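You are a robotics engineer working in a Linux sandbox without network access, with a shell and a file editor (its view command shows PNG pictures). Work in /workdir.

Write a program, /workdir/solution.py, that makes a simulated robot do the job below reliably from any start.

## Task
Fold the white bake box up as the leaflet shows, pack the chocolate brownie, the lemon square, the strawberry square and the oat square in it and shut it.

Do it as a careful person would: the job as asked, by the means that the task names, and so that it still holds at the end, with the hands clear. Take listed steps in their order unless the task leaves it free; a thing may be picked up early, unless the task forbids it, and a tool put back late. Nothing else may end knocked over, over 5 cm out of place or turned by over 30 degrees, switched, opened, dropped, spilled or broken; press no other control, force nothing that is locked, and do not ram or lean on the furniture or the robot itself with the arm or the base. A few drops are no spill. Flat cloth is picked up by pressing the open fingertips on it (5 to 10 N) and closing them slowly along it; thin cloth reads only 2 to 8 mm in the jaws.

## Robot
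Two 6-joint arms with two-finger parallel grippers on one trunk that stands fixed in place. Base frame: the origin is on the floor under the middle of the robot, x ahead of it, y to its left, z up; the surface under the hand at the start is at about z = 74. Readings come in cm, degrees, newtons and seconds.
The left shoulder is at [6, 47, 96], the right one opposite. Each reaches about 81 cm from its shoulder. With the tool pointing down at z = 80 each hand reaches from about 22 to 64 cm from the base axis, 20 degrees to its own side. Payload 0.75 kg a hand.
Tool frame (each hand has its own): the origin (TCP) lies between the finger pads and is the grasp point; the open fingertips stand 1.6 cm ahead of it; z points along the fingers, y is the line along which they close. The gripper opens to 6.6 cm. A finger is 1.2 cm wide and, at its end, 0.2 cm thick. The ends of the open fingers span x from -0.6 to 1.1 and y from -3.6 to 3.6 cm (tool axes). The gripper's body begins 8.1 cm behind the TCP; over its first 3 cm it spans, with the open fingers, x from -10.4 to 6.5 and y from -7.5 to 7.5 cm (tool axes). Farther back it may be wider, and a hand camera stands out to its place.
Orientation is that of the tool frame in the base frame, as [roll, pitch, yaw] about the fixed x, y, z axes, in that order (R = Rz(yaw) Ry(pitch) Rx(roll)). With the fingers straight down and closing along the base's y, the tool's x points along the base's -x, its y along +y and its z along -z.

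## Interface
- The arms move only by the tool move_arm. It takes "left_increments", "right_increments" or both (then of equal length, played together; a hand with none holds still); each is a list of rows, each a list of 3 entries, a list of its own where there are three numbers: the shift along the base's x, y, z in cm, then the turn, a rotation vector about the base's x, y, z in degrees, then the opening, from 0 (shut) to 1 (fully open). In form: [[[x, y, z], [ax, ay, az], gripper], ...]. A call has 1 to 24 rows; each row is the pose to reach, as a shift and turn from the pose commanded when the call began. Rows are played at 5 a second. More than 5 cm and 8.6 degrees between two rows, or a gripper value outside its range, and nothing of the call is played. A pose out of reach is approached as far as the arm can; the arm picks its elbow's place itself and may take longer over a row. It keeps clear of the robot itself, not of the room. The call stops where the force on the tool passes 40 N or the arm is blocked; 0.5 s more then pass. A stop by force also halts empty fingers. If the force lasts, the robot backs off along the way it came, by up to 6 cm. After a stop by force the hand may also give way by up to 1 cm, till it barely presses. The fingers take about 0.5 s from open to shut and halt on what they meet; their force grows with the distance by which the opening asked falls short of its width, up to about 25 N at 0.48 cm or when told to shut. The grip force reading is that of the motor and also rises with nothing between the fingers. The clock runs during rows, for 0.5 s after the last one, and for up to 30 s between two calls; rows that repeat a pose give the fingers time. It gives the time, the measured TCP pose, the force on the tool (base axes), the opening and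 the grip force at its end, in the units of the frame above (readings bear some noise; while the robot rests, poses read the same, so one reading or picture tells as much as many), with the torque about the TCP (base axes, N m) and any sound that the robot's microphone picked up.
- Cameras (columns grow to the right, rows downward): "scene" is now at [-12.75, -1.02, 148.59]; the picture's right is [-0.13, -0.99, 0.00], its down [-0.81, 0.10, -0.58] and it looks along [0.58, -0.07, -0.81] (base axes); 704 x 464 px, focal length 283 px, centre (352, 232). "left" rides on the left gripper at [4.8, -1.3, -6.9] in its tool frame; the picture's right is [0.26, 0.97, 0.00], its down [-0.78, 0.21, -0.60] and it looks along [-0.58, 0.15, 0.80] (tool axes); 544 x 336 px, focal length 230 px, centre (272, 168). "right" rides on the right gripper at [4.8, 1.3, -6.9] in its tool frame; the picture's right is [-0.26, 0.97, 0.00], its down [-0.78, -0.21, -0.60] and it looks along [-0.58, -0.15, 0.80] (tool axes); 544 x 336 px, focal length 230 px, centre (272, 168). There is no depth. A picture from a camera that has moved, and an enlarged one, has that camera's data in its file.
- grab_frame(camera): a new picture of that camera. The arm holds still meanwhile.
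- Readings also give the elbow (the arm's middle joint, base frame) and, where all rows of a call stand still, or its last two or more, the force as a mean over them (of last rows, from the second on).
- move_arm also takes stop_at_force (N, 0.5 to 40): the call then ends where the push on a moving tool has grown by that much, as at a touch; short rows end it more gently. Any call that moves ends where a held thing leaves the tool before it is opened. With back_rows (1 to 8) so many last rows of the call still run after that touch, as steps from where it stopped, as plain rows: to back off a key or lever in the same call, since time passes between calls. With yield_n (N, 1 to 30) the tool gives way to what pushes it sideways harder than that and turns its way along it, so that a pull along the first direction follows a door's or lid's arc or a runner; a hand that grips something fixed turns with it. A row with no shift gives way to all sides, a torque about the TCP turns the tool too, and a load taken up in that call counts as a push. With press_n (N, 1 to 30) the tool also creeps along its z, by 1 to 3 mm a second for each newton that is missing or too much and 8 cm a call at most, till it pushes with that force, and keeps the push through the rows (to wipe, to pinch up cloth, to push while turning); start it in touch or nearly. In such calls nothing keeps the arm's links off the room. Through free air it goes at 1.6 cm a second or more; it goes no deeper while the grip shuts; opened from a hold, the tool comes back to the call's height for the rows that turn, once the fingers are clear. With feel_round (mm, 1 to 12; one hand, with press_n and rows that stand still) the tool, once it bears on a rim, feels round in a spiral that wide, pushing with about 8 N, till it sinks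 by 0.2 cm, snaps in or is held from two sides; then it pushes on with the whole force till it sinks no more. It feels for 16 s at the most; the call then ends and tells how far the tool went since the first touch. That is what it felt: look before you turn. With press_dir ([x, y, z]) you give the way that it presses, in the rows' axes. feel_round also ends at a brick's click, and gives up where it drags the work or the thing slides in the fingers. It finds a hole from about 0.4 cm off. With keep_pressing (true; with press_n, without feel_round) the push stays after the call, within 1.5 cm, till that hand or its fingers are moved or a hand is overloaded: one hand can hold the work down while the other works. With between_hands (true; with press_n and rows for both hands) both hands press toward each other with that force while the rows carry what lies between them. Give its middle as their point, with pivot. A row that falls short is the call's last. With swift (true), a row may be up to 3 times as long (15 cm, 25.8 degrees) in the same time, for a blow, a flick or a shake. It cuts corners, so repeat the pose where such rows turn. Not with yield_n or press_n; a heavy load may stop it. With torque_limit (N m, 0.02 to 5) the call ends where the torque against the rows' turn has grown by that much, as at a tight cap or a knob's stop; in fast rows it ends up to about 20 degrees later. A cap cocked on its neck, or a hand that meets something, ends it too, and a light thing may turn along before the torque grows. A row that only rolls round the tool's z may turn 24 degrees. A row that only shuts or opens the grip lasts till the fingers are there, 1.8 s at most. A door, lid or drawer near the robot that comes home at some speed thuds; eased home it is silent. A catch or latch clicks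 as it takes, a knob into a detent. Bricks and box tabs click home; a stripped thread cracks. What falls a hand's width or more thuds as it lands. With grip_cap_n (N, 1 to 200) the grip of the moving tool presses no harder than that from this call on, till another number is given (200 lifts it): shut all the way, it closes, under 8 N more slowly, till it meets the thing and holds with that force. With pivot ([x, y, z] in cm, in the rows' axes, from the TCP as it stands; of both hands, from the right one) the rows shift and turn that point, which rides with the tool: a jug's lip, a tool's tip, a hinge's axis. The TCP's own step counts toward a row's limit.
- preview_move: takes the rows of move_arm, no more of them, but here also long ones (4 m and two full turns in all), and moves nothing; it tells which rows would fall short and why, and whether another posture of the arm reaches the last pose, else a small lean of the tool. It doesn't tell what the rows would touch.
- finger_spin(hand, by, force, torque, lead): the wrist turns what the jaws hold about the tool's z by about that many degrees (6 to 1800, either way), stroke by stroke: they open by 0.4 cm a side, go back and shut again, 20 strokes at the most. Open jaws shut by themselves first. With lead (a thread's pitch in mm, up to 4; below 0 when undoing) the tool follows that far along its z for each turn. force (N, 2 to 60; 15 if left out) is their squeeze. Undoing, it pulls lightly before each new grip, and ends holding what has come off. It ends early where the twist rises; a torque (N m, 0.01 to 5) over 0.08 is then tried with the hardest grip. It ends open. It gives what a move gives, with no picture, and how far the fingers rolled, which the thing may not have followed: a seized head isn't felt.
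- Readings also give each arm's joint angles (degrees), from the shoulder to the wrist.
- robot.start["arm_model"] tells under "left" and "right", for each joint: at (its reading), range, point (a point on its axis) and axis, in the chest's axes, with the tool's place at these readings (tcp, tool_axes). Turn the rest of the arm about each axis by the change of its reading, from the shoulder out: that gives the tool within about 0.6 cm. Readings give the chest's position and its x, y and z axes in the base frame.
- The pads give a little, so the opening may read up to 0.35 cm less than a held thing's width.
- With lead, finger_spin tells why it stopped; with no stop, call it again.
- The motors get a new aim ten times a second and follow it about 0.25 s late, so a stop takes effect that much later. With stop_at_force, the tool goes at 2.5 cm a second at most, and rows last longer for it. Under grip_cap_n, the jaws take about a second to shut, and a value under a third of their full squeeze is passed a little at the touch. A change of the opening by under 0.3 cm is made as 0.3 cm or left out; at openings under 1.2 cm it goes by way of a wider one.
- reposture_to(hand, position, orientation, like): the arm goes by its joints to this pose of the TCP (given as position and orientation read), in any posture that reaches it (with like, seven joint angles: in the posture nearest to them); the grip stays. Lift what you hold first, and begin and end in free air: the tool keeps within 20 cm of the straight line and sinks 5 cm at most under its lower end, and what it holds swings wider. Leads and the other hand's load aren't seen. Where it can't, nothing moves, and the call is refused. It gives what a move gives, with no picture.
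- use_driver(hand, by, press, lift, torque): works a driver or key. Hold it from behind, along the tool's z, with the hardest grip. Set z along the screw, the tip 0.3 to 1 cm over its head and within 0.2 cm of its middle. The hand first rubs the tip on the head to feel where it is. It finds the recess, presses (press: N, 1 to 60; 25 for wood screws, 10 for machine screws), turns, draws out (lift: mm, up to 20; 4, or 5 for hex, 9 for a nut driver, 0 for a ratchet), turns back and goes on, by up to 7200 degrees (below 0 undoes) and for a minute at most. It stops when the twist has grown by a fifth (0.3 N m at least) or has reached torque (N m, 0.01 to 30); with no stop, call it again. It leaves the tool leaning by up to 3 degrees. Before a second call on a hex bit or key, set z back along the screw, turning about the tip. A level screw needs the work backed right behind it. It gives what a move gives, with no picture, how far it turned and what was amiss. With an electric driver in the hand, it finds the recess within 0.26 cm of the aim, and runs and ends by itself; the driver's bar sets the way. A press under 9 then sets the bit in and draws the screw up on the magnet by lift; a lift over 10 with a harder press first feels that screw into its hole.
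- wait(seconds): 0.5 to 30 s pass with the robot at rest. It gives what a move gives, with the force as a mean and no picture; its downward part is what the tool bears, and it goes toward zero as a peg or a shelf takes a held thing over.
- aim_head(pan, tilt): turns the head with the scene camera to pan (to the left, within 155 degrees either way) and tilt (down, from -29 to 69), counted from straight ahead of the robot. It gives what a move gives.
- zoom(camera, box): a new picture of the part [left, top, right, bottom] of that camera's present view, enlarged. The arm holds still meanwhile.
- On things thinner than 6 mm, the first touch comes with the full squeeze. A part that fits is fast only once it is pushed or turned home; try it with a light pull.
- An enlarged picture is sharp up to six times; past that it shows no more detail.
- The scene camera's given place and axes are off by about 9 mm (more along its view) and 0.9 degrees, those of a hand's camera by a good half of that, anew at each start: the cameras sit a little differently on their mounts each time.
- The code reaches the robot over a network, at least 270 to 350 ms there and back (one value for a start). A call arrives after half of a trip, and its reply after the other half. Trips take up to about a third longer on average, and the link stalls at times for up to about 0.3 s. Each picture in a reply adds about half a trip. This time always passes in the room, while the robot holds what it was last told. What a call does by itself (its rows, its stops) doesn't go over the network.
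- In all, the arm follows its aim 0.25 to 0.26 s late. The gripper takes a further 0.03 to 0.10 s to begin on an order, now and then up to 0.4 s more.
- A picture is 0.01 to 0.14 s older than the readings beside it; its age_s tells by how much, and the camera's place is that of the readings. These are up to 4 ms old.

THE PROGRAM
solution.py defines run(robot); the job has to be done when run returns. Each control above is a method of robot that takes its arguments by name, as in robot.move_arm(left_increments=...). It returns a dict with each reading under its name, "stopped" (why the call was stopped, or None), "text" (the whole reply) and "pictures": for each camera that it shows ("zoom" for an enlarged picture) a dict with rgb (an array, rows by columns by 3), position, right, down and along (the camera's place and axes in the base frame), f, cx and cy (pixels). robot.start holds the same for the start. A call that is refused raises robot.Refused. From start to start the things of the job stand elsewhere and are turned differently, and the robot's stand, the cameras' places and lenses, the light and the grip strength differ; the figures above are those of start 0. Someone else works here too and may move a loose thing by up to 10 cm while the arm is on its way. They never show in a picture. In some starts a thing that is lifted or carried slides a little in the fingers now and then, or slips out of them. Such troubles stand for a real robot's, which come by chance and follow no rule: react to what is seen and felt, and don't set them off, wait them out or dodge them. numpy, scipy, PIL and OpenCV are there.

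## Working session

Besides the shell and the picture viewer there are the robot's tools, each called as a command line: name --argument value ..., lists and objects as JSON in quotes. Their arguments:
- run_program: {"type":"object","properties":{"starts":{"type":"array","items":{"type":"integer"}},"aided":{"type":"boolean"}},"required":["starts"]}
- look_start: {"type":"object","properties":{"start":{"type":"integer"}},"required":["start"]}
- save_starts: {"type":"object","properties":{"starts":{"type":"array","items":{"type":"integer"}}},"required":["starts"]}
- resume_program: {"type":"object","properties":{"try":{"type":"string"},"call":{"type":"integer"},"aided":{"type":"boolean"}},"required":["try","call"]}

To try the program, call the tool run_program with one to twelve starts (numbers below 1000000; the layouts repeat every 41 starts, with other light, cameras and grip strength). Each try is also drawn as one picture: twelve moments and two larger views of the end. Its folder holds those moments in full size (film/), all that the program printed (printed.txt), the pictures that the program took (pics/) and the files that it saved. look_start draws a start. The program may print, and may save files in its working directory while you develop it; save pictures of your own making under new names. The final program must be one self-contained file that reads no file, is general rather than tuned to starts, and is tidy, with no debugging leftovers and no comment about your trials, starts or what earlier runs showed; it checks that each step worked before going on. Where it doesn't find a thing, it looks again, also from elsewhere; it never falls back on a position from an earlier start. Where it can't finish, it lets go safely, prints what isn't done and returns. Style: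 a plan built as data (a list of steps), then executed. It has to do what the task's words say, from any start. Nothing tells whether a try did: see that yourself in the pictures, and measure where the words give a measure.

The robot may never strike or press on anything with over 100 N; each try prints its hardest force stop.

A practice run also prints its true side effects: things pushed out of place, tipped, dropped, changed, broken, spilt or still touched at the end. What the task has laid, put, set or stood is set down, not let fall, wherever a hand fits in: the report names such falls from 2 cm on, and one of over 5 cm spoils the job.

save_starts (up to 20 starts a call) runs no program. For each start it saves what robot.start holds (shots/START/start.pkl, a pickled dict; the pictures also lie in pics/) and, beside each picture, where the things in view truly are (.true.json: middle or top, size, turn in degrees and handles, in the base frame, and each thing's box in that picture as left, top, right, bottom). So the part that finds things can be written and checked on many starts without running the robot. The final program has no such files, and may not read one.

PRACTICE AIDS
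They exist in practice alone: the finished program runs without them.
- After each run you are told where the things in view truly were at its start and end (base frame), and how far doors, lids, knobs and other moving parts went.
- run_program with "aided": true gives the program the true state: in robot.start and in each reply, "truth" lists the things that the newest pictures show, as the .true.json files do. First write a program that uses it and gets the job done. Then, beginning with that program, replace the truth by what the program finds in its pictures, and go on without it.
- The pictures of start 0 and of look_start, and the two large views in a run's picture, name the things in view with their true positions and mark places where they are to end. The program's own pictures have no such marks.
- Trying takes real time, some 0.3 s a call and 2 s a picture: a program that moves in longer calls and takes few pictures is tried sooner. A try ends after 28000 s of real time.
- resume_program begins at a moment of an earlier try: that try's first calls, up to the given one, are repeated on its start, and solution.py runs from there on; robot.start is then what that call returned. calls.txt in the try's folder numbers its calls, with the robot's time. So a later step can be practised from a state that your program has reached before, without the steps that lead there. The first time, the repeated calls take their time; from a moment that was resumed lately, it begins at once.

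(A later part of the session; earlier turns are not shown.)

```bash
cd /workdir; cat src/a_base.py src/b_box.py
```

```text
"""Fold the white bake box, pack the four cakes in it and shut it.

Lengths are in cm, forces in N, joint values and rotation vectors in radians,
all other angles in degrees.
"""
from contextlib import suppress
from dataclasses import dataclass, field, replace

import cv2
import numpy as np
from scipy.spatial.transform import Rotation

TABLE = 74.0
UP = np.array([0.0, 0.0, 1.0])


class Trouble(Exception):
    """A step has not worked."""


# --------------------------------------------------------------------------
# Rotations
# --------------------------------------------------------------------------

def unit(v):
    return v / (np.linalg.norm(v, axis=-1, keepdims=True) + 1e-12)


def rotation(vector):
    return Rotation.from_rotvec(vector).as_matrix()


def rotation_vector(R):
    return Rotation.from_matrix(R).as_rotvec()


def turn(axis, degrees):
    return rotation(unit(np.asarray(axis, float)) * np.radians(degrees))


def angle_between(A, B):
    return np.degrees(np.linalg.norm(rotation_vector(A @ B.T)))


def about_y(a):
    c, s = np.cos(a), np.sin(a)
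    return np.array([[c, 0, s], [0, 1, 0], [-s, 0, c]])


def about_z(a):
    c, s = np.cos(a), np.sin(a)
    return np.array([[c, -s, 0], [s, c, 0], [0, 0, 1]])


def heading(degrees):
    return about_z(np.radians(degrees))[:, 0]


def bearing(v):
    return np.degrees(np.arctan2(v[1], v[0]))


def pointing_down(closing):
    """The tool's axes with the fingers straight down and closing along a level direction."""
    return np.column_stack([np.cross(UP, closing), closing, -UP])


def leaning(toward, degrees):
    """The turn that carries the wrist over toward a level direction."""
    return turn(np.cross(UP, toward), degrees)


# --------------------------------------------------------------------------
# The arms
# --------------------------------------------------------------------------

SIDE = {"left": 1, "right": -1}
UPPER_ARM, ELBOW_OFFSET, FOREARM, HAND = 30.585, np.radians(11.23), 30.0, 19.97
JOINT_LOW = np.radians([-175, -104, 2, -175, -105, -175])
JOINT_HIGH = np.radians([175, 70, 178, 175, 126, 175])
FULL_GAP = 6.6


def shoulder(hand):
    return np.array([6.0, 47.0 * SIDE[hand], 96.0])


def chain(hand, q):
    """The TCP, the tool's axes, and each joint's axis and a point on it."""
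    s, root = SIDE[hand], shoulder(hand)
    waist = about_z(-s * q[0])
    elbow = root + waist @ about_y(q[1] + ELBOW_OFFSET)[:, 2] * UPPER_ARM
    forearm = waist @ about_y(q[1] + q[2])
    wrist = elbow + forearm[:, 2] * FOREARM
    rolled = forearm @ about_z(-s * q[3])
    R = rolled @ about_y(q[4]) @ about_z(-s * q[5])
    axes = np.array([-s * UP, waist[:, 1], waist[:, 1], -s * forearm[:, 2], rolled[:, 1], -s * R[:, 2]])
    return wrist + R[:, 2] * HAND, R, axes, np.array([root, root, elbow, wrist, wrist, wrist])


def forward(hand, q):
    return chain(hand, q)[:2]


def inverse(hand, p, R, near=np.array([0, 0, 0, 0, 1.5, 0])):
    """The joint values for a tool pose, with the elbow up and the wrist nearest to a posture."""
    s, d = SIDE[hand], p - R[:, 2] * HAND - shoulder(hand)
    span = np.clip(np.linalg.norm(d), 1.0, UPPER_ARM + FOREARM - 1e-3)
    slope = np.arctan2(np.hypot(d[0], d[1]), d[2])
    q1 = -s * np.arctan2(d[1], d[0])
    q2 = slope - np.arccos((UPPER_ARM ** 2 + span ** 2 - FOREARM ** 2) / (2 * UPPER_ARM * span)) - ELBOW_OFFSET
    q3 = slope + np.arccos((FOREARM ** 2 + span ** 2 - UPPER_ARM ** 2) / (2 * FOREARM * span)) - q2
    M = (about_z(-s * q1) @ about_y(q2 + q3)).T @ R
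    bend, roll, spin = np.arccos(np.clip(M[2, 2], -1, 1)), np.arctan2(M[1, 2], M[0, 2]), np.arctan2(M[2, 1], -M[2, 0])
    wrists = np.array([[-s * roll, bend, -s * spin], [-s * (roll + np.pi), -bend, -s * (spin + np.pi)]])
    change = (wrists - near[3:] + np.pi) % (2 * np.pi) - np.pi
    return np.r_[q1, q2, q3, near[3:] + change[np.argmin(np.abs(change).sum(1))]]


def gravity_torques(hand, q):
    """What the links' weight puts on each joint, in N m."""
    tcp, _, axes, points = chain(hand, q)
    root, elbow, wrist = points[1:4]
    links = [(0.79, root + 0.7 * (elbow - root), 2), (0.32, elbow + 0.35 * (wrist - elbow), 3),
             (0.41, elbow + 0.83 * (wrist - elbow), 4), (0.115, wrist + 0.23 * (tcp - wrist), 5),
             (0.6, wrist + 0.65 * (tcp - wrist), 6)]
    torques = np.zeros(6)
    for mass, middle, joints in links:
        torques[:joints] -= 0.0981 * mass * np.cross(axes, middle - points)[:joints, 2]
    return torques


def fingertip(side, width):
    """A fingertip (side -1 or 1), or the point between them (0), in the tool's frame."""
    return np.array([0.25, side * width / 2, 1.6])


def hand_spheres(hand, width):
    """Balls (x, y, z, radius) that fill the gripper above its fingers, in the tool's frame."""
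    balls = [(0, y, -9.8, 2.5) for y in (-5.4, -2.7, 0, 2.7, 5.4)]
    balls += [(0.2, s * (width / 2 + 1.3), -5.6, 2.4) for s in (-1, 1)]
    balls += [(0, 0, -13, 4), (0, 0, -16.5, 3.6), (0, 0, -20, 3.8), (-7.8, 0, -10.6, 3.2), (-4.2, 0, -12.5, 2.4),
              (5.0, -1.3 * SIDE[hand], -7.4, 1.8)]
    return np.array(balls, float)


def finger_spheres(width):
    return np.array([(0.25, s * (width / 2 + 0.5 * r), z, r) for s in (-1, 1)
                     for z, r in ((1.0, 0.6), (-0.2, 1.0), (-1.7, 1.5), (-3.4, 2.0))])


def arm_spheres(hand, q, width):
    """Balls that fill a whole arm, in the base frame; the fingers' eight come first."""
    tcp, R, _, points = chain(hand, q)
    balls = np.vstack([finger_spheres(width), hand_spheres(hand, width)])
    balls[:, :3] = balls[:, :3] @ R.T + tcp
    links = [np.c_[np.linspace(a, b, 8), np.full(8, r)] for a, b, r in ((*points[2:4], 4.0), (*points[1:3], 5.0))]
    return np.vstack([balls, *links])


# --------------------------------------------------------------------------
# The box: x runs across it, y from its front to the lid, the origin lies
# under the middle of its floor
# --------------------------------------------------------------------------

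CARD = 0.3


@dataclass
class Panel:
    """A part of the flat blank."""
    parent: str     # the panel that it hangs on
    crease: tuple   # the middle of that crease
    out: tuple      # the way from the crease to the panel's far edge
    outline: list
    cut: list       # which sides of the outline are cut edges

    def __post_init__(self):
        self.crease, self.out = np.array([*self.crease, 0.0]), np.array([*self.out, 0.0])
        self.outline = np.array(self.outline, float)
        self.axis = np.cross(self.out, UP)
        self.length = ((self.outline - self.crease[:2]) @ self.out[:2]).max()
        self.hull = cv2.convexHull(np.float32(self.outline))[:, 0].astype(float)


def blank_panels():
    def whole(half):
        return half + [(-x, y) for x, y in half[::-1]]

    inner = [(7.9, -14.25), (7.65, -18.9), (6.2, -18.9), (6.0, -19.2), (3.0, -19.2), (2.8, -18.9)]
    panels = {
        "floor": Panel(None, (0, 0), (0, 1), whole([(8.15, -8.65), (8.15, 8.65)]), []),
        "front wall": Panel("floor", (0, -8.65), (0, -1), whole([(8.3, -8.65), (8.3, -13.55)]), [0, 2]),
        "wall top": Panel("front wall", (0, -13.55), (0, -1), whole([(7.9, -13.55), (7.9, -14.25)]), []),
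        "inner wall": Panel("wall top", (0, -14.25), (0, -1), whole(inner), [0, 1, 3, 5, 7, 9, 10]),
        "back wall": Panel("floor", (0, 8.65), (0, 1), whole([(8.15, 8.65), (8.15, 13.65)]), [0, 2]),
        "lid": Panel("back wall", (0, 13.65), (0, 1), whole([(7.75, 13.65), (7.75, 29.95)]), []),
        "lid flap": Panel("lid", (0, 29.95), (0, 1), whole([(7.25, 29.95), (6.05, 34.05)]), [0, 1, 2]),
    }
    side = [(8.15, -8.4), (13, -8.4), (13, 8.4), (8.15, 8.4)]
    front_ear = [(8.5, -8.4), (8.5, -14.25), (11.9, -14.25), (12.85, -12.2), (12.85, -8.4)]
    back_ear = [(8.5, 8.4), (8.5, 14.1), (11.9, 14.1), (12.85, 12.1), (12.85, 8.4)]
    wing = [(7.75, 14.3), (8.6, 14.4), (9.3, 14.9), (10.3, 15.9), (11.8, 18.8), (11.8, 27.7), (7.75, 29.3)]
    for name, s in (("left", -1), ("right", 1)):
        flip = np.array([s, 1])
        panels[f"{name} side"] = Panel("floor", (8.15 * s, 0), (s, 0), side * flip, [1])
        panels[f"{name} front ear"] = Panel(f"{name} side", (10.7 * s, -8.4), (0, -1), front_ear * flip, [0, 1, 2, 3])
        panels[f"{name} back ear"] = Panel(f"{name} side", (10.7 * s, 8.4), (0, 1), back_ear * flip, [0, 1, 2, 3])
        panels[f"{name} lid wing"] = Panel("lid", (7.75 * s, 23.2), (s, 0), wing * flip, [2, 3, 4, 5])
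    return panels


def cut_edge_points(spacing=0.35):
    """Points along the blank's cut edges and slots: place, outward direction and panel number."""
    points = []
    for number, panel in enumerate(PANELS.values()):
        for k in panel.cut:
            a, b = panel.outline[k], panel.outline[(k + 1) % len(panel.outline)]
            length = np.linalg.norm(b - a)
            out = np.array([b[1] - a[1], a[0] - b[0]]) / length
            out *= np.sign(out @ (a - panel.outline.mean(0)))
            for u in np.linspace(0.2, length - 0.2, max(2, int(length / spacing))):
                points.append((*(a + (b - a) * u / length), 0, *out, 0, number))
    for x in np.arange(3.0, 6.1, spacing):
        points += [(s * x, y, 0, 0, out, 0, 0) for s in (-1, 1) for y, out in ((-7.7, -1), (-8.15, 1))]
    points = np.array(points)
    return points[:, :3], points[:, 3:6], points[:, 6].astype(int)


def lineage(name):
    return [name] + lineage(PANELS[name].parent) if name else []


PANELS = blank_panels()
NUMBER = {name: k for k, name in enumerate(PANELS)}
CARRIES = np.array([[other in lineage(name) for other in PANELS] for name in PANELS])
EDGE_POINT, EDGE_OUT, EDGE_PANEL = cut_edge_points()


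def panel_frames(folds):
    """Each panel's turn and shift from the flat blank's mid-plane into the box's frame."""
    R, t = np.tile(np.eye(3), (len(PANELS), 1, 1)), np.tile(UP * CARD / 2, (len(PANELS), 1))
    bends = rotation(np.array([p.axis for p in PANELS.values()]) * np.radians(folds)[:, None])
    for k, panel in enumerate(PANELS.values()):
        if panel.parent:
            j = NUMBER[panel.parent]
            R[k], t[k] = R[j] @ bends[k], t[j] + R[j] @ (panel.crease - bends[k] @ panel.crease)
    return R, t


def hidden_by_panels(points, owners, eye, frames):
    hidden = np.zeros(len(points), bool)
    for k, (panel, R, t) in enumerate(zip(PANELS.values(), *frames)):
        a, b = (eye - t) @ R, (points - t) @ R
        crossing = np.flatnonzero((a[2] * b[:, 2] < 0) & (owners != k))
        at = a[:2] + (b[crossing, :2] - a[:2]) * (a[2] / (a[2] - b[crossing, 2]))[:, None]
        along, offset = np.roll(panel.hull, -1, 0) - panel.hull, at[:, None] - panel.hull
        hidden[crossing] |= (along[:, 0] * offset[..., 1] > along[:, 1] * offset[..., 0]).all(1)
    return hidden
```

```bash
cd /workdir; cat src/c_sight.py src/d_rig.py
```

```text
# --------------------------------------------------------------------------
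# Seeing the box
# --------------------------------------------------------------------------

FINGER_HULL = [(1.7, (-0.6, 0.9), (-0.1, 0.3)), (-3.8, (-1.9, 2.2), (-0.2, 2.3)), (-6.0, (-2.5, 2.6), (-1.0, 3.6))]


def sample(image, uv):
    if not uv.size:
        return np.zeros(uv.shape[:-1] + image.shape[2:], image.dtype)
    rows = np.float32(uv).reshape(len(uv), -1, 2)
    values = cv2.remap(image, rows[..., 0], rows[..., 1], cv2.INTER_LINEAR, borderMode=cv2.BORDER_REPLICATE)
    return values.reshape(uv.shape[:-1] + image.shape[2:])


class Shot:
    """A picture, with its camera and with the arms as they stood."""

    def __init__(self, picture, hand, arms):
        self.hand, self.rgb = hand, picture["rgb"]
        self.f, self.centre = picture["f"], np.array([picture["cx"], picture["cy"]]) - 0.5
        self.R = Rotation.from_matrix(np.transpose([picture["right"], picture["down"], picture["along"]])).as_matrix()
        self.p = np.array(picture["position"], float)
        self.arms = {name: (arm.q_read, arm.width) for name, arm in arms.items()}
        grey = cv2.GaussianBlur(self.rgb.astype(np.float32).mean(2), (0, 0), 0.8)
        self.grey = grey / np.float32(np.percentile(grey, 95))
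        self.blocked = np.zeros(grey.shape, np.uint8)
        if hand:
            tcp, R = forward(hand, arms[hand].q_read)
            self.R, self.p = R.T @ self.R, (self.p - tcp) @ R

    def pixels(self, seen):
        """Where points that are given in the camera's frame lie in the picture."""
        return seen[..., :2] / np.maximum(seen[..., 2:], 0.5) * self.f + self.centre

    def rays(self, every):
        """The directions of a grid of pixels in the camera's frame."""
        v, u = np.mgrid[:self.grey.shape[0]:every, :self.grey.shape[1]:every] + (every - 1) / 2
        return unit(np.dstack([u - self.centre[0], v - self.centre[1], np.full(u.shape, self.f)]))

    def clear(self, uv):
        inside = (uv > 2).all(-1) & (uv < np.array(self.grey.shape[::-1]) - 3).all(-1)
        return inside & (sample(self.blocked, uv) == 0)


class Sight:
    """One estimate, with its uncertainty, of the arms' and cameras' errors and of the box's place and folds.

    Each arm has six joint offsets and a turn and shift of its camera; the scene camera has a turn and shift.
    """
    PART = {"left": slice(0, 12), "right": slice(12, 24), "scene": slice(24, 30), "place": slice(30, 33),
            "folds": slice(33, 33 + len(PANELS))}
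    SHAKE = np.array([0.002] * 3 + [0.04] * 3)

    def __init__(self):
        arm = np.r_[np.radians([1, 1, 1, 3, 2, 3]), [0.006] * 3, [0.4] * 3]
        spread = np.r_[arm, arm, [0.012] * 3, [0.8] * 3, 2, 2, 3, [0.01] * len(PANELS)]
        self.x, self.P = np.zeros(len(spread)), np.diag(spread ** 2)

    def offsets(self, hand):
        return self.x[self.PART[hand]][:6]

    @property
    def place(self):
        return self.x[self.PART["place"]].copy()

    @property
    def folds(self):
        return self.x[self.PART["folds"]].copy()

    def fold(self, name):
        return self.folds[NUMBER[name]]

    def forget(self, index, value, spread):
        self.x[index] = value
        self.P[index], self.P[:, index] = 0, 0
        self.P[index, index] = np.square(spread)

    def expect_place(self, place, spread):
        self.forget(np.r_[self.PART["place"]], place, [spread, spread, 2.5 * spread])

    def expect_fold(self, name, angle, spread):
        self.forget(self.PART["folds"].start + NUMBER[name], angle, spread)

    def camera(self, shot, x=None):
        """The true axes and place of a shot's camera in the base frame."""
        x = self.x if x is None else x
        error = x[self.PART[shot.hand or "scene"]]
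        if not shot.hand:
            return rotation(error[:3]) @ shot.R, shot.p + error[3:]
        tcp, R = forward(shot.hand, shot.arms[shot.hand][0] + error[:6])
        return R @ rotation(error[6:9]) @ shot.R, tcp + R @ (shot.p + error[9:])

    def eye(self, shot, x):
        """The same in the box's frame."""
        (R, p), place = self.camera(shot, x), x[self.PART["place"]]
        box = about_z(np.radians(place[2]))
        return box.T @ R, (p - [*place[:2], TABLE]) @ box

    def eye_slopes(self, shot, x):
        """How the camera's turn, its shift and the folds follow each entry of the estimate."""
        R, p = self.eye(shot, x)
        slopes = np.zeros((6 + len(PANELS), len(x)))
        slopes[6:, self.PART["folds"]] = np.eye(len(PANELS))
        for k in np.r_[self.PART[shot.hand or "scene"], self.PART["place"]]:
            moved, shifted = self.eye(shot, x + 1e-4 * np.eye(len(x))[k])
            slopes[:6, k] = np.r_[(R.T @ moved)[[2, 0, 1], [1, 2, 0]], shifted - p] / 1e-4
        return slopes

    def block_arms(self, shot):
        """Mark the parts of the picture that the robot covers."""
        R, p = self.camera(shot)
        shot.blocked[:] = 0
        for hand, (q, width) in shot.arms.items():
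            q = q + self.offsets(hand)
            if hand == shot.hand:
                tcp, axes = forward(hand, q)
                for s in (-1, 1):
                    rings = [[(x, s * (y + width / 2), z) for x in xs for y in ys] for z, xs, ys in FINGER_HULL]
                    for a, b in zip(rings, rings[1:]):
                        seen = (np.linspace(a, b, 6).reshape(-1, 3) @ axes.T + tcp - p) @ R
                        cv2.fillConvexPoly(shot.blocked, cv2.convexHull(np.int32(shot.pixels(seen))), 1)
                continue
            balls = arm_spheres(hand, q, width)
            seen = (balls[:, :3] - p) @ R
            tangent = np.sqrt(np.maximum((seen ** 2).sum(1) - (balls[:, 3] + 0.7) ** 2, 0))
            shot.blocked |= cv2.resize(np.uint8((shot.rays(4) @ seen.T > tangent).any(2)), shot.grey.shape[::-1])
        shot.blocked = cv2.dilate(shot.blocked, np.ones((11, 11), np.uint8))

    @staticmethod
    def outline(shot, R, p, folds):
        """The cut edges as the camera sees them: points, pixels, outward normals there, and which are in view."""
        frames = panel_frames(folds)
        turns, shifts = frames[0][EDGE_PANEL], frames[1][EDGE_PANEL]
        face = np.sign(((p - shifts) * turns[:, :, 2]).sum(1))
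        points = np.einsum("nij,nj->ni", turns, EDGE_POINT + np.outer(face, UP * CARD / 2)) + shifts
        out = np.einsum("nij,nj->ni", turns, EDGE_OUT)
        seen = (points - p) @ R
        uv = shot.pixels(seen)
        normal = unit((shot.pixels(seen + 0.05 * np.cross(out, turns[:, :, 2]) @ R) - uv)[:, ::-1] * [1, -1])
        normal *= np.sign((normal * (shot.pixels(seen + 0.05 * out @ R) - uv)).sum(1))[:, None]
        return points, uv, normal, (seen[:, 2] > 2) & ~hidden_by_panels(points, EDGE_PANEL, p, frames)

    def rough_fit(self, shot, x):
        """The likeliest of many guesses at where the camera stands to the box."""
        R, p = self.eye(shot, x)
        points, _, normal, shown = self.outline(shot, R, p, x[self.PART["folds"]])
        points, normal, slopes = points[shown], normal[shown], self.eye_slopes(shot, x)[:6]
        spread = slopes @ self.P @ slopes.T + np.diag(self.SHAKE ** 2)
        root, random = np.linalg.cholesky(spread), np.random.default_rng(0)
        pixels_per_cm = shot.f / np.median(np.linalg.norm(points - p, axis=1))
        best = np.zeros(6)
        for scale, blur in ((1.2, 0.5), (0.4, 0.3), (0.15, 0.15)):
            soft = cv2.GaussianBlur(np.minimum(shot.grey, 0.7), (0, 0), max(1.5, blur * pixels_per_cm))
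            slope = np.dstack([cv2.Sobel(soft, -1, 1, 0), cv2.Sobel(soft, -1, 0, 1)])
            draws = np.vstack([best, best + scale * random.standard_normal((700, 6))])
            moves = draws @ root.T
            uv = shot.pixels((points - p - moves[:, None, 3:]) @ (R @ rotation(moves[:, :3])))
            score = (np.maximum(-(sample(slope, uv) * normal).sum(-1), 0) * shot.clear(uv)).sum(1)
            best = draws[np.argmax(score * (1 - 0.004 * (draws ** 2).sum(1)))]
        return x + self.P @ slopes.T @ np.linalg.solve(spread, root @ best)

    def match(self, shot, x, reach):
        """Pair edge points with the steps from light to dark that lie within reach (pixels) of them."""
        _, uv, normal, shown = self.outline(shot, *self.eye(shot, x), x[self.PART["folds"]])
        which = np.flatnonzero(shown & shot.clear(uv))
        uv, normal, steps = uv[which], normal[which], np.arange(-reach - 1, reach + 1.1, 0.5)
        profile = sample(shot.grey, uv[:, None] + steps[:, None] * normal[:, None])
        drop, steps = profile[:, :-4] - profile[:, 4:], steps[2:-2]
        k = np.clip(np.argmax(drop * np.exp(-0.5 * (steps / reach) ** 2), 1), 1, len(steps) - 2)
        a, b, c = (drop[np.arange(len(k)), k + i] for i in (-1, 0, 1))
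        offset = steps[k] + 0.5 * np.clip((a - c) / (2 * (a - 2 * b + c) - 1e-9), -1, 1)
        return which, uv + offset[:, None] * normal, normal, np.clip(b / 0.15, 0, 1) ** 2

    def equations(self, shot, x, matched, reach):
        """The normal equations of one shot's matches, and each match's weight."""
        which, targets, normal, strength = matched
        (R, p), folds = self.eye(shot, x), x[self.PART["folds"]]
        points, (turns, shifts) = self.outline(shot, R, p, folds)[0][which], panel_frames(folds)
        seen = (points - p) @ R
        miss = ((shot.pixels(seen) - targets) * normal).sum(1)
        pull = shot.f / seen[:, 2:] * np.c_[normal, -(normal * seen[:, :2]).sum(1) / seen[:, 2]]
        axes = np.einsum("kij,kj->ki", turns, [panel.axis for panel in PANELS.values()])
        creases = np.einsum("kij,kj->ki", turns, [panel.crease for panel in PANELS.values()]) + shifts
        swing = np.radians(np.cross(axes, points[:, None] - creases)) * CARRIES[EDGE_PANEL[which], :, None]
        J = np.c_[np.cross(pull, seen), -pull @ R.T, np.einsum("ni,nki->nk", pull @ R.T, swing)]
        noise = np.hypot(0.8, 0.04 * np.linalg.norm(pull, axis=1))
        weight = strength / (1 + (miss / (noise * reach / 4)) ** 2) ** 2
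        A, b = J.T @ (J * (weight / noise ** 2)[:, None]), J.T @ (weight * miss / noise ** 2)
        shake = self.SHAKE * (1 if shot.hand else 0.05)
        loss = A[:, :6] @ np.linalg.inv(A[:6, :6] + np.diag(shake ** -2))
        slopes = self.eye_slopes(shot, x)
        return slopes.T @ (A - loss @ A[:6]) @ slopes, slopes.T @ (b - loss @ b[:6]), weight

    def refine(self, shots, x):
        """The estimate that best fits the shots and what is known, its uncertainty, and the last shot's weights."""
        known = np.linalg.inv(self.P)
        for reach in (10, 7, 5, 4, 4):
            matches = [self.match(shot, x, reach) for shot in shots]
            for _ in range(2):
                parts = [self.equations(shot, x, m, reach) for shot, m in zip(shots, matches)]
                total = known + sum(part[0] for part in parts)
                x = x - np.linalg.solve(total, known @ (x - self.x) + sum(part[1] for part in parts))
        return x, np.linalg.inv(total), parts[-1][2]

    def see(self, shot):
        """Take a shot in, if the box is found in it."""
        self.block_arms(shot)
        x, P, weight = self.refine([shot], self.rough_fit(shot, self.x))
        shot.found = (weight > 0.3).sum(), len(weight)
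        if (weight > 0.3).sum() < max(25, 0.5 * len(weight)):
            return False
        self.x, self.P = x, (P + P.T) / 2
        return True

    def top_view(self, shot, height, scale, x_range=(10, 90), y_range=(-70, 90)):
        """The picture laid onto a level plane, rows along the base's x, and each pixel's place."""
        R, p = self.camera(shot)
        x, y = np.meshgrid(np.arange(*x_range, 1 / scale), np.arange(*y_range, 1 / scale), indexing="ij")
        places = np.dstack([x, y, np.full(x.shape, height)])
        uv = shot.pixels((places - p) @ R)
        return sample(shot.rgb, uv).astype(np.float32), shot.clear(uv), places

    def search(self, shot):
        """Find the flat blank anywhere on the table by its light shape on dark ground."""
        self.block_arms(shot)
        rgb, clear, places = self.top_view(shot, TABLE + CARD, 2)
        grey = rgb.min(2)
        light = np.float32(np.clip(3.5 * grey / np.percentile(grey[clear], 97) - 1.75, -0.5, 0.5) * clear)
        best = (-np.inf, None)
        for yaw in range(-90, 91, 2):
            shape = np.zeros((161, 161), np.uint8)
            for panel in PANELS.values():
                corners = panel.outline @ about_z(np.radians(yaw))[:2, :2].T * 2 + 80
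                cv2.fillPoly(shape, [np.int32(np.round(corners[:, ::-1]))], 1)
            rim = cv2.dilate(shape, np.ones((9, 9), np.uint8)) - shape
            score = cv2.filter2D(light, -1, np.float32(shape / shape.sum() - rim / rim.sum()),
                                 borderType=cv2.BORDER_CONSTANT)
            at = np.unravel_index(np.argmax(score), score.shape)
            if score[at] > best[0]:
                best = (score[at], (*places[at][:2], yaw))
        self.expect_place(best[1], 1.0)


# --------------------------------------------------------------------------
# Moving the arms
# --------------------------------------------------------------------------

STIFFNESS = np.array([43, 265, 227, 10.4, 37, 10.4])   # of the joints, N m per radian
FRICTION = np.array([0.14, 0.3, 0.47, 0.2, 0.22, 0.13])  # how far they lag, degrees
SAG = np.array([0, 0.2, 0.12, 0.8, 0.75, 0])           # degrees per N m of weight


@dataclass
class Pose:
    """Where a fingertip (side -1 or 1) or the point between the two (0) is to be."""
    tip: np.ndarray
    R: np.ndarray
    gap: float = FULL_GAP   # the opening that is asked for
    side: int = 0
    width: float = None     # the opening to expect, where the fingers meet something
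    push: np.ndarray = field(default_factory=lambda: np.zeros(3))

    @property
    def opening(self):
        return self.gap if self.width is None else self.width

    @property
    def tcp(self):
        return self.tip - self.R @ fingertip(self.side, self.opening)

    def but(self, **changes):
        return replace(self, **changes)

    def shifted(self, by):
        return replace(self, tip=self.tip + by)

    def toward(self, goal, share):
        """The pose that share of the way to the goal; the goal's fingertip goes straight."""
        def blend(a, b):
            return a + (b - a) * share

        start = self.tcp + self.R @ fingertip(goal.side, self.opening)
        gap = blend(self.gap, goal.gap) if self.gap and goal.gap else goal.gap
        return Pose(blend(start, goal.tip), rotation(rotation_vector(goal.R @ self.R.T) * share) @ self.R, gap,
                    goal.side, blend(self.opening, goal.opening), blend(self.push, goal.push))


class Arm:
    """One arm's readings and commands. Commands lead the wanted pose by what the joints lag and sag."""

    def __init__(self, hand, sight, reply):
        self.hand, self.sight = hand, sight
        self.direction, self.trim = np.zeros(6, int), np.zeros((3, 6))
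        self.read(reply)
        self.anchor(FULL_GAP)

    def read(self, reply):
        R = Rotation.from_euler("xyz", reply[f"{self.hand}_orientation"], degrees=True).as_matrix()
        joints = np.radians(np.delete(reply[f"{self.hand}_joint angles"], 2))
        self.q_read = inverse(self.hand, np.array(reply[f"{self.hand}_position"]), R, joints)
        self.width, self.grip = reply[f"{self.hand}_width"], reply[f"{self.hand}_gripper_force"]

    @property
    def q(self):
        return self.q_read + self.sight.offsets(self.hand)

    def now(self, side=0):
        tcp, R = forward(self.hand, self.q)
        return Pose(tcp + R @ fingertip(side, self.width), R, self.width, side)

    def anchor(self, gap):
        """Start anew from where the arm stands, when its last command is not known."""
        self.wanted, self.q_wanted, self.adrift = self.now().but(gap=gap, width=self.width), self.q, True
        self.command = forward(self.hand, self.q_read)

    def command_for(self, pose):
        """The TCP pose to command next in order to come to a pose."""
        q = inverse(self.hand, pose.tcp, pose.R, self.q_wanted)
        self.direction = np.where(abs(q - self.q_wanted) > 2e-4, np.sign(q - self.q_wanted), self.direction).astype(int)
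        self.wanted, self.q_wanted = pose, q
        weight, (_, _, axes, points) = gravity_torques(self.hand, q), chain(self.hand, q)
        lag = FRICTION + [0, 0.13 * abs(weight[1]), 0, 0, 0, 0]
        unloaded = max(0.0, 1 - np.linalg.norm(pose.push) / 12)
        lead = unloaded * (np.radians(lag * self.direction) + self.trim[self.direction + 1, range(6)])
        lead -= np.radians(SAG * weight)
        lead += np.cross(axes, (pose.tip - points) / 100) @ pose.push / STIFFNESS
        return forward(self.hand, q - self.sight.offsets(self.hand) + lead)

    def learn(self, q_before):
        """After a move through free air, correct the lead by a part of what was missed."""
        moved = abs(self.q - q_before) > np.radians(1.0)
        self.trim[self.direction + 1, range(6)] += 0.4 * moved * np.clip(self.q_wanted - self.q, -0.01, 0.01)


class Rig:
    """The robot's controls, in true coordinates."""

    def __init__(self, robot):
        self.robot, self.sight, self.reply = robot, Sight(), robot.start
        self.arms = {hand: Arm(hand, self.sight, robot.start) for hand in SIDE}

    def take(self, reply):
        self.reply = reply
        for arm in self.arms.values():
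            arm.read(reply)
        return reply

    def shot(self, hand=None):
        camera = hand or "scene"
        return Shot(self.robot.grab_frame(camera=camera)["pictures"][camera], hand, self.arms)

    def close_up(self, overview, points):
        """An enlarged scene picture that shows these points."""
        R, p = self.sight.camera(overview)
        uv, size = overview.pixels((points - p) @ R), np.array(overview.grey.shape[::-1])
        half = size * min(0.5, max(((uv.max(0) - uv.min(0)) / 2 + 6) / size))
        middle = np.clip((uv.max(0) + uv.min(0)) / 2, half, size - half)
        reply = self.robot.zoom(camera="scene", box=[*(middle - half), *(middle + half)])
        return Shot(reply["pictures"]["zoom"], None, self.arms)

    def settle(self, hand):
        """Make an arm's commanded pose known again. It has to be in free air."""
        arm = self.arms[hand]
        if arm.adrift:
            p, R = forward(hand, arm.q_read)
            angles = Rotation.from_matrix(R).as_euler("xyz", degrees=True)
            self.take(self.robot.reposture_to(hand=hand, position=list(p), orientation=list(angles),
                                              like=self.reply[f"{hand}_joint angles"]))
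            arm.anchor(arm.wanted.gap)
            arm.command, arm.adrift = (p, R), False

    def move(self, paths, step=2.5, spin=6.0, jaw=3.0, hold=1, free=False, **options):
        """Take one or both hands through lists of poses.

        A row shifts by at most step, turns by at most spin and changes the opening by at most jaw.
        """
        arms = [self.arms[hand] for hand in paths]
        before, rows = [arm.q for arm in arms], [[(*arm.command, None) for arm in arms]]
        for goals in zip(*paths.values()):
            starts = [arm.wanted for arm in arms]
            count = max(max(np.linalg.norm(a.tcp - b.tcp) / step, angle_between(a.R, b.R) / spin,
                            abs(a.opening - b.opening) / jaw, np.linalg.norm(a.push - b.push) / 8, 0.1)
                        for a, b in zip(starts, goals))
            for share in np.linspace(0, 1, int(np.ceil(count)) + 1)[1:]:
                poses = [a.toward(b, share) for a, b in zip(starts, goals)]
                rows += self.split(rows[-1], [(*arm.command_for(pose), pose.gap) for arm, pose in zip(arms, poses)])
            for arm, goal in zip(arms, goals):
                arm.wanted = goal
        rows = rows[1:] + rows[-1:] * hold
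        for first in range(0, len(rows), 24):
            self.play(arms, rows[first:first + 24], options)
        if free:
            for arm, q in zip(arms, before):
                arm.learn(q)

    @staticmethod
    def split(last, row):
        """Rows that lead on to the given one within the limits of a row."""
        count = int(np.ceil(max(max(np.linalg.norm(b[0] - a[0]) / 4.9, angle_between(a[1], b[1]) / 8.4, 0.1)
                                for a, b in zip(last, row))))
        return [[(a[0] + (b[0] - a[0]) * u, rotation(rotation_vector(b[1] @ a[1].T) * u) @ a[1], b[2])
                 for a, b in zip(last, row)] for u in np.linspace(0, 1, count + 1)[1:]]

    def play(self, arms, rows, options):
        increments = {}
        for arm, own in zip(arms, zip(*rows)):
            p0, R0 = arm.command
            increments[f"{arm.hand}_increments"] = [
                [list(p - p0), list(np.degrees(rotation_vector(R @ R0.T))), float(np.clip(gap / FULL_GAP, 0, 1))]
                for p, R, gap in own]
            arm.command = own[-1][:2]
        reply = self.take(self.robot.move_arm(**increments, **options))
        if reply["stopped"] or "as far as" in reply["text"]:
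            for arm, (_, _, gap) in zip(arms, rows[-1]):
                arm.anchor(gap)
                arm.adrift = "is now the measured one" not in reply["text"]
            raise Trouble(f"a move ended early ({reply['stopped'] or 'out of reach'})")
```

```bash
cd /workdir; cat src/e_work.py src/f_fold.py src/dev.py exp.py; cat mk.sh last.sh
```

```text
# --------------------------------------------------------------------------
# The bench
# --------------------------------------------------------------------------

PLATFORM_FRONT, PLATFORM_TOP = 16.5, 83.3
REST = {hand: Pose(np.array([24.0, 58.0 * s, 101.0]), pointing_down(heading(90 + 32 * s)), FULL_GAP)
        for hand, s in SIDE.items()}


def posture(hand, pose):
    """The joint values for a pose, with the hand not flipped over."""
    q = inverse(hand, pose.tcp, pose.R, np.array([0, 0, 0, 0, 1.5, 0]))
    if q[4] < 0:
        q[3:] = (np.array([q[3] + np.pi, -q[4], q[5] + np.pi]) + np.pi) % (2 * np.pi) - np.pi
    return q


def slack(hand, pose):
    """How far (degrees) the arm stays from its joints' ends and from a straight wrist in a pose."""
    q = posture(hand, pose)
    if np.linalg.norm(forward(hand, q)[0] - pose.tcp) > 0.05:
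        return -30.0
    return np.degrees(min(*(q - JOINT_LOW), *(JOINT_HIGH - q), q[2] - 0.4, q[4] - 0.25, 2.0 - abs(q[3])))


class Bench:
    def __init__(self, robot):
        self.rig = Rig(robot)
        self.sight, self.arms = self.rig.sight, self.rig.arms
        self.overview = None

    # ---- the box's frame

    def axes(self):
        return about_z(np.radians(self.sight.place[2]))

    def at(self, x, y, z=0.0):
        return np.array([*self.sight.place[:2], TABLE]) + self.axes() @ [x, y, z]

    def way(self, x, y):
        return self.axes() @ [x, y, 0.0]

    def on(self, name, point, folds={}):
        """A point of a panel (given on the flat blank) and the panel's axes, as it stands or with other folds."""
        angles = [folds.get(other, self.sight.fold(other)) for other in PANELS]
        R, t = (part[NUMBER[name]] for part in panel_frames(angles))
        return self.at(*(R @ point + t)), self.axes() @ R

    def corners(self):
        return np.array([self.at(*(R @ [*corner, 0] + t)) for panel, R, t in
                         zip(PANELS.values(), *panel_frames(self.sight.folds)) for corner in panel.hull])

    # ---- moving

    def move(self, hand, *poses, **options):
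        self.rig.move({hand: poses}, **options)

    def travel(self, hand, goal, height=None):
        """Go up, over by the joints and down to a pose."""
        arm, height = self.arms[hand], height or self.corners()[:, 2].max() - TABLE + 3
        start = arm.wanted.but(push=np.zeros(3))
        top = max(TABLE + height, min(start.tip[2], goal.tip[2]))
        start, over = (pose.shifted(UP * max(0.0, top - pose.tip[2])) for pose in (start, goal))
        if arm.adrift:
            self.move(hand, start)
            self.rig.settle(hand)
        a, b = inverse(hand, start.tcp, start.R, arm.q_wanted), posture(hand, over)
        path = []
        for share in np.linspace(0, 1, int(np.degrees(abs(b - a).max()) / 6) + 2):
            tcp, R = forward(hand, a + (b - a) * share)
            tip = tcp + R @ fingertip(0, 0)
            tip[2] = max(tip[2], min(top, start.tip[2], over.tip[2]))
            path.append(Pose(tip, R, goal.gap if share > 0.3 else start.gap))
        self.move(hand, *path, goal, step=4.5, spin=8.0, hold=2, free=True)

    # ---- looking

    def look(self, hand=None):
        shot = self.rig.shot(hand) if hand else self.rig.close_up(self.overview, self.corners())
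        self.last_shot = shot
        return self.sight.see(shot)

    def find_box(self):
        self.rig.take(self.rig.robot.aim_head(pan=0, tilt=52))
        for hand in SIDE:
            self.travel(hand, REST[hand], 24)
        self.overview = self.rig.shot()
        self.sight.search(self.overview)
        if not self.look():
            raise Trouble("the box was not found")

    def viewpoints(self, hand, count):
        """Varied poses from which a hand's camera sees much of the blank's outline."""
        lens = Shot(self.rig.robot.start["pictures"][hand], hand, {h: Arm(h, self.sight, self.rig.robot.start) for h in SIDE})
        edges = np.array([self.at(*point) for point in EDGE_POINT])
        random, poses = np.random.default_rng(1), []
        for _ in range(4000):
            R = leaning(heading(random.uniform(0, 360)), random.uniform(0, 35)) @ pointing_down(heading(random.uniform(0, 360)))
            pose = Pose(np.array([random.uniform(24, 48), random.uniform(-25, 55), TABLE + random.uniform(7, 17)]), R)
            seen = ((edges - pose.tcp) @ R - lens.p) @ lens.R
            uv = lens.pixels(seen)
            shown = (uv > 10).all(1) & (uv < [534, 115]).all(1) & (seen[:, 2] < 40)
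            if shown.sum() < 110 or slack(hand, pose) < 6:
                continue
            balls = arm_spheres(hand, posture(hand, pose), FULL_GAP)
            if (balls[:, 0] + balls[:, 3]).max() < 54 and (balls[:21, 0] - balls[:21, 3]).min() > PLATFORM_FRONT + 2:
                poses.append(pose)
        joints = np.array([posture(hand, pose) for pose in poses]) * [3, 2, 2, 1.5, 1.5, 1]
        chosen = [0]
        while len(chosen) < min(count, len(poses)):
            chosen.append(np.argmax(np.linalg.norm(joints[:, None] - joints[chosen], axis=2).min(1)))
        return [poses[k] for k in sorted(chosen, key=lambda k: joints[k, 5])]

    def calibrate(self):
        """Learn the arms' and cameras' errors from views of the flat blank."""
        shots, fresh = [self.last_shot], Sight()
        fresh.expect_place(self.sight.place, 2.0)
        for hand in SIDE:
            for pose in self.viewpoints(hand, 10):
                self.travel(hand, pose, 12)
                if self.look(hand):
                    shots.append(self.last_shot)
            self.travel(hand, REST[hand], 24)
        self.sight.x, self.sight.P, _ = fresh.refine(shots, self.sight.x)


# --------------------------------------------------------------------------
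# Folding
# --------------------------------------------------------------------------

ROLL = 42.0


def best_closing(hand, along, poses_for):
    """Of the two ways round that the fingers can close along a line, the one that suits the arm."""
    return max((along, -along), key=lambda c: min(slack(hand, pose) for pose in poses_for(c)))


def sine(degrees):
    return np.sin(np.radians(degrees))


def cosine(degrees):
    return np.cos(np.radians(degrees))


@dataclass
class Lever:
    """A cross-section: one finger stands inset from a crease, the other bears on the panel beyond it."""
    length: float
    start: float
    inset: float

    def clinging(self, roll):
        """The panel's angle while its edge clings to the pad of the rolling hand."""
        return roll + np.degrees(np.arcsin(min(1.0, sine(self.start) + self.inset / self.length * sine(roll))))

    def width(self, roll, angle):
        """The opening that holds the panel at an angle."""
        if angle - roll < 90:
            return self.inset * cosine(roll) + self.length * cosine(angle - roll) + CARD / 2 * sine(angle - roll)
        return (self.inset * sine(angle) + CARD / 2) / sine(angle - roll)

    def farthest(self):
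        """The angle at which the panel's edge comes near the standing finger."""
        return ROLL + np.degrees(np.arccos(max(-1.0, (0.45 - self.inset * cosine(ROLL)) / self.length)))


def stroke(bench, hand, crease, edge_panel, edge, goal):
    """Stand one finger beside a crease, catch the panel's edge with the other and fold it toward an angle."""
    arm, panel = bench.arms[hand], PANELS[crease]

    def plan(sign=None):
        middle, out = bench.at(*panel.crease[:2], CARD / 2), bench.way(*panel.out[:2])
        chord = bench.on(edge_panel, edge)[0] - middle
        reach, rise = chord @ out, chord[2]
        lever = Lever(np.hypot(reach, rise), bearing([reach, rise]), min(4.4, FULL_GAP - 0.5 - max(reach, 0) - 0.03 * rise))

        def pose(closing, roll):
            return Pose(middle - out * lever.inset + UP * (CARD / 2 + 0.2 * sine(max(roll, 0))),
                        leaning(-out, roll) @ pointing_down(closing), FULL_GAP, -int(np.sign(closing @ out)))

        closing = sign * out if sign else best_closing(hand, out, lambda c: [pose(c, 0), pose(c, ROLL)])
        return lever, np.sign(closing @ out), lambda roll: pose(closing, roll)

    _, sign, pose = plan()
    bench.travel(hand, pose(0).shifted(UP * 7))
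    ok = bench.look(hand)
    lever, _, pose = plan(sign)
    flat, clings = lever.start < 8, lever.clinging(ROLL) - ROLL < 50
    first = np.degrees(np.arcsin(min(0.0, lever.start / 57.3 * 0.5 - 0.045)))
    press, later, squeeze = (30, 24, 11) if flat else (24, 22, 7) if clings else (16, 14, 7)
    stand = pose(first)
    bench.move(hand, stand.shifted(UP * 1.5), stand.shifted(UP * 0.1), stand.but(push=-press * UP), step=0.9, hold=2)
    miss = (arm.now(stand.side).tip - stand.tip) * [1, 1, 0]
    lever.inset -= miss @ bench.way(*panel.out[:2])

    def at(roll, angle):
        width = min(FULL_GAP, lever.width(roll, angle))
        return pose(roll).shifted(miss).but(width=width, gap=width - (0.7 if angle - roll < 50 else 0),
                                            push=-np.interp(roll, [20, 40], [press, later]) * UP)

    bench.move(hand, at(first, lever.start), step=0.15, hold=4 if flat else 1, grip_cap_n=squeeze)
    state(bench, f'{AB(crease)} pinch {ok} {lever.start:.0f} d{lever.inset:.1f} z{arm.now(-stand.side).tip[2]-74:.2f}', hand)
    reached = min(goal, lever.clinging(ROLL) if clings else lever.farthest())
    path = [at(roll, min(reached, lever.clinging(roll))) for roll in np.linspace(first, ROLL, 7)[1:]]
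    with suppress(Trouble):
        bench.move(hand, *path, at(ROLL, reached), spin=8.0 if flat else 4.5, jaw=0.4, hold=2)
    state(bench, f' to {reached:.0f} w{lever.width(ROLL, reached):.2f}', hand)
    loose = min(FULL_GAP, lever.width(ROLL, min(reached, 120)) + 0.5)
    back = pose(5).shifted(miss)
    bench.move(hand, pose(ROLL - 8).shifted(miss).but(gap=loose, push=-10 * UP), back.but(push=-8 * UP),
               back.shifted(UP * 0.6), back.shifted(UP * 7), spin=5.0, jaw=0.5)
    state(bench, ' up', hand)
    return reached


def turn_ear(bench, hand, name, goal):
    """Take an ear of a standing side by its faces and swing it round."""
    arm, panel = bench.arms[hand], PANELS[name]
    up = np.array([np.sign(panel.crease[0]), 0, 0])
    point = panel.crease + 4.2 * panel.out + 0.9 * up

    def held(sign, angle):
        tip, axes = bench.on(name, point, {name: angle})
        return Pose(tip, np.column_stack([np.cross(axes @ up, sign * axes[:, 2]), sign * axes[:, 2], -axes @ up]), 0, width=CARD)

    start = bench.sight.fold(name)
    sign = best_closing(hand, 1, lambda s: [held(s, angle) for angle in np.linspace(start, goal, 12)])
    bench.travel(hand, held(sign, start).but(gap=2.5, width=None).shifted(UP * 5))
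    ok = bench.look(hand)
    start = bench.sight.fold(name)
    bench.move(hand, held(sign, start).but(gap=2.5, width=None), step=1.2, hold=2)
    bench.move(hand, held(sign, start), jaw=0.6, hold=3, grip_cap_n=10)
    state(bench, f'{AB(name)} clamp {ok}', hand)
    for part in np.split(np.linspace(start, goal, 24), 2):
        bench.move(hand, *(held(sign, angle) for angle in part), spin=7.5, hold=1)
        state(bench, f' to {part[-1]:.0f}', hand)
    rest = 0.59 * goal - 7
    bench.move(hand, *(held(sign, angle) for angle in np.linspace(goal, rest, 10)), spin=7.5)
    bench.move(hand, arm.wanted.but(gap=2.5, width=None), arm.wanted.but(gap=2.5, width=None).shifted(UP * 5), step=1.2, jaw=0.8)
    state(bench, ' up', hand)

import pickle, builtins, os
np.set_printoptions(precision=2,suppress=True,linewidth=170)
_log=open('log.txt','w')
def log(*a,**k): builtins.print(*a,**k,file=_log,flush=True)
class Spy:
    def __init__(s,robot,n=0): s.r=robot; s.n=n; s.start=robot.start; s.Refused=robot.Refused; s.truth={}; s.note(robot.start)
    def note(s,r):
        for t in r.get('truth',[]): s.truth[t['name'].replace('white bake box','').strip() or 'box']=t
    def __getattr__(s,k):
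        def f(**a):
            r=getattr(s.r,k)(**a); s.n+=k!='preview_move'; s.note(r)
            ex=[l for l in r['text'].split('\n') if not l.startswith(('time','left_','right_','chest','head','left joints','right joints'))]
            if ex and k not in('grab_frame','zoom'): log('  !!',s.n,' '.join(ex)[:200])
            return r
        return f
AB=lambda k:''.join(w[0] for w in k.split()) if k!='lid' else k
def tangles(B): return {k:t['now'] for k,t in B.rig.robot.truth.items() if 'now' in t}
def state(B,tag='',h=None):
    T=B.rig.robot.truth; b=T.get('box'); s=''
    if h:
        a=B.arms[h]; n=a.now(a.wanted.side); RB=B.axes()
        f=lambda v,p:','.join('%.*f'%(p,x) for x in v); s='tip %s e %s w%.2f g%.0f F%s'%(f((n.tip-B.at(0,0))@RB,1),f((n.tcp-a.wanted.tcp)@RB,1),a.width,a.grip,f(np.array(B.rig.reply[h+'_ft_force'])@RB,0))
    if b: s+=' box %s%s'%(','.join('%.1f'%x for x in np.r_[b['centre'][:2],b['yaw']]-B.sight.place),' z%.1f t%d'%(b['centre'][2],b['tilt']) if b['tilt'] or b['centre'][2]>74.25 else '')
    now={AB(k):round(v) for k,v in tangles(B).items()}; old=getattr(B,'_old',{}); B._old=now
    log(B.rig.robot.n,tag,s,' '.join('%s=%d'%(k,v) for k,v in now.items() if v!=old.get(k,0)))
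def cheat(B,place=False):
    for k,v in tangles(B).items(): B.sight.expect_fold(k,v,.3)
def save(B,name):
    r=B.rig.robot; B.rig.robot=None; rep=B.rig.reply; B.rig.reply={k:v for k,v in rep.items() if k!='pictures'}
    D=dict(B={k:v for k,v in vars(B).items() if k not in('rig','sight','arms','overview','last_shot') and not callable(v)},sight=vars(B.sight),arms={h:{k:(vars(v) if k=='wanted' else v) for k,v in vars(a).items() if k!='sight'} for h,a in B.arms.items()},overview=vars(B.overview),n=r.n,truth=r.truth)
    pickle.dump(D,open(name+'.pkl','wb')); B.rig.robot=r; log('SAVED',name,'call',r.n)
def restore(B,path):
    D=pickle.load(open('/workdir/runs/'+path+'.pkl','rb')); vars(B).update(D['B']); vars(B.sight).update(D['sight'])
    for h,a in D['arms'].items(): vars(B.arms[h]).update(a); B.arms[h].wanted=Pose(**a['wanted'])
    B.overview=Shot.__new__(Shot); vars(B.overview).update(D['overview']); B.rig.robot.n=D['n']; B.rig.robot.truth={**D['truth'],**B.rig.robot.truth}
def observe(B,tip,toward,lean=35,h='right'):
    R=leaning(-toward,lean)@pointing_down(np.cross(UP,toward)*1.0)
    if (R[:,0]@toward)>0: R=leaning(-toward,lean)@pointing_down(-np.cross(UP,toward))
    B.travel(h,Pose(np.array(tip,float),R),14)
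def peek(B,name,target,size=5,h='right'):
    L=vars(Spy).get('L') or {}; Spy.L=L
    if h and h not in L: L[h]=B.rig.shot(h)
    lens=L[h] if h else B.overview
    if h: lens.arms={k:(a.q_read,a.width) for k,a in B.arms.items()}
    R,p=B.sight.camera(lens); s=(target-p)@R; uv=lens.pixels(s); W,H=lens.grey.shape[::-1]; hw=min(W/2,size*lens.f/s[2]); half=np.array([hw,hw*H/W]); uv=np.clip(uv,half,[W,H]-half)
    im=B.rig.robot.zoom(camera=h or 'scene',box=[*(uv-half),*(uv+half)])['pictures']['zoom']['rgb'].copy()
    cv2.putText(im,name,(4,22),0,.8,(0,255,0),2); B._pk=getattr(B,'_pk',0)+1; cv2.imwrite('pk%02d.png'%B._pk,im[...,::-1])
def keep(B,tag,h=None):
    shot=B.rig.shot(h) if h else B.rig.close_up(B.overview,B.corners())
    os.makedirs('keep',exist_ok=True)
    pickle.dump(dict(shot={k:v for k,v in vars(shot).items() if k not in('grey','blocked')},x=B.sight.x,P=B.sight.P,truth=B.rig.robot.truth),open('keep/%03d_%s_%s.pkl'%(B.rig.robot.n,tag,h),'wb'))
def sync(B,s=.7): cheat(B); B.sight.expect_place(B.sight.place,s)
def run(robot):
    B=Bench(Spy(robot))
    try: main(B)
    except Exception:
        import traceback; log(' | '.join(l.strip()[-90:] for l in traceback.format_exc().split('\n') if 'File' in l or not l.startswith(' '))[-500:])
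        if os.getcwd()=='/tmp/mock': raise
        state(B,'crash')
def trial(B,h,name,lean1,cap,rolls,press=30,tilt=0,along=0):
    arm=B.arms[h]; length=PANELS[name].length; P=PANELS[name]; inset=1.3 if length>4.5 else 1.9
    def geo(): return B.at(*P.crease[:2],CARD)+B.way(*P.axis[:2])*along,B.way(*P.out[:2])
    middle,out=geo()
    def pose(c,a): return Pose(middle-out*inset+UP*(.2*sine(max(a,0))+.6*abs(sine(tilt))),leaning(-out,a)@turn(out,tilt)@pointing_down(c),FULL_GAP,-int(np.sign(c@out)))
    c=best_closing(h,out,lambda c:[pose(c,0),pose(c,30)])
    if np.linalg.norm(arm.wanted.tip-middle)>8: B.travel(h,pose(c,0).shifted(UP*6))
    sync(B,.5); a0=B.sight.fold(name); ok=B.look(h); middle,out=geo(); c=out*np.sign(c@out); st=pose(c,lean1)
    B.move(h,st.shifted(UP*1.5),st.shifted(UP*.1),st.but(push=-press*UP),step=.9,hold=2)
    miss=(arm.now(st.side).tip-st.tip)*[1,1,0]; w=length+inset-miss@out
    at=lambda a,w:pose(c,a).shifted(miss).but(push=-press*UP,gap=0,width=w)
    def zs():
        z=arm.now(-st.side).tip[2]-74; a=tangles(B).get(name,0)
        return '%.1f(%.2f w%.2f g%.0f)'%(a,.3+length*sine(a)-z,arm.width,arm.grip)
    B.move(h,at(lean1,w),jaw=.3,hold=4,grip_cap_n=cap); m=['d%.2f'%(w-length),zs()]; w=arm.width
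    with suppress(Trouble):
        for a in rolls:
            B.move(h,at(a,w-.35*(a/42)**2).but(push=-np.interp(a,[20,40],[press,24])*UP),spin=5,hold=0); m+=[zs()]
            if arm.width<w-1: break
    up=pose(c,5).shifted(miss); B.move(h,arm.wanted.but(gap=arm.width,width=arm.width),up.but(push=-8*UP),up.shifted(UP*.6),pose(c,0).shifted(UP*6),jaw=.5)
    log(B.rig.robot.n,(lean1,cap,tilt),' '.join(m))
def main(B):
    restore(B,'017_start8/cal'); h='left'
    trial(B,h,'left side',-3.2,11,(8,13,18,24,32,42))
    trial(B,h,'right side',-3.2,11,(8,13,18,24,32,42))
    for n in('right lid wing','left lid wing','lid flap'): trial(B,h,n,-3.2,11,(42,))
#!/bin/bash
cd /workdir; cat src/[a-z]_*.py src/dev.py ${1:-exp.py} > solution.py; python3 -m py_compile solution.py
#!/bin/bash
d=$(ls -dt /workdir/runs/* | head -1); echo $d; cat $d/log.txt; tail -5 $d/printed.txt
```

```bash
cd /workdir; ./last.sh | cut -c1-250 | head -20; ls runs | tail -20; tail -12 runs/030*/calls.txt | cut -c1-250
```

```text
/workdir/runs/030_start8
  !! 67 stops so far: 1, the hardest at 52 N stopped in row 5 (left hand): the force on the tool passed its limit at 52 N (the readings are from after the stop); the commanded pose is now the measured one
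Traceback (most recent call last): | File "solution.py", line 979, in run | File "solution.py", line 1007, in main | File "solution.py", line 1003, in trial | File "solution.py", line 737, in move | File "solution.py", line 653, in move | File "solut
67 crash  box -0.2,0.1,-0.4 ls=1
013_start15
014_start15
015_start15
015_start7
015_start8
016_start8
017_start8
018_start8
019_start8
020_start8
021_start8
022_start8
023_start8
024_start8
025_start8
026_start8
027_start8
028_start8
029_start8
030_start8
56 153.7 s move_arm
57 154.1 s grab_frame
58 160.1 s move_arm
59 163.8 s move_arm
60 164.6 s zoom
61 170.6 s move_arm
62 172.7 s move_arm
63 173.0 s grab_frame
64 177.0 s move_arm
65 179.2 s move_arm
66 181.0 s move_arm
67 182.7 s move_arm
```

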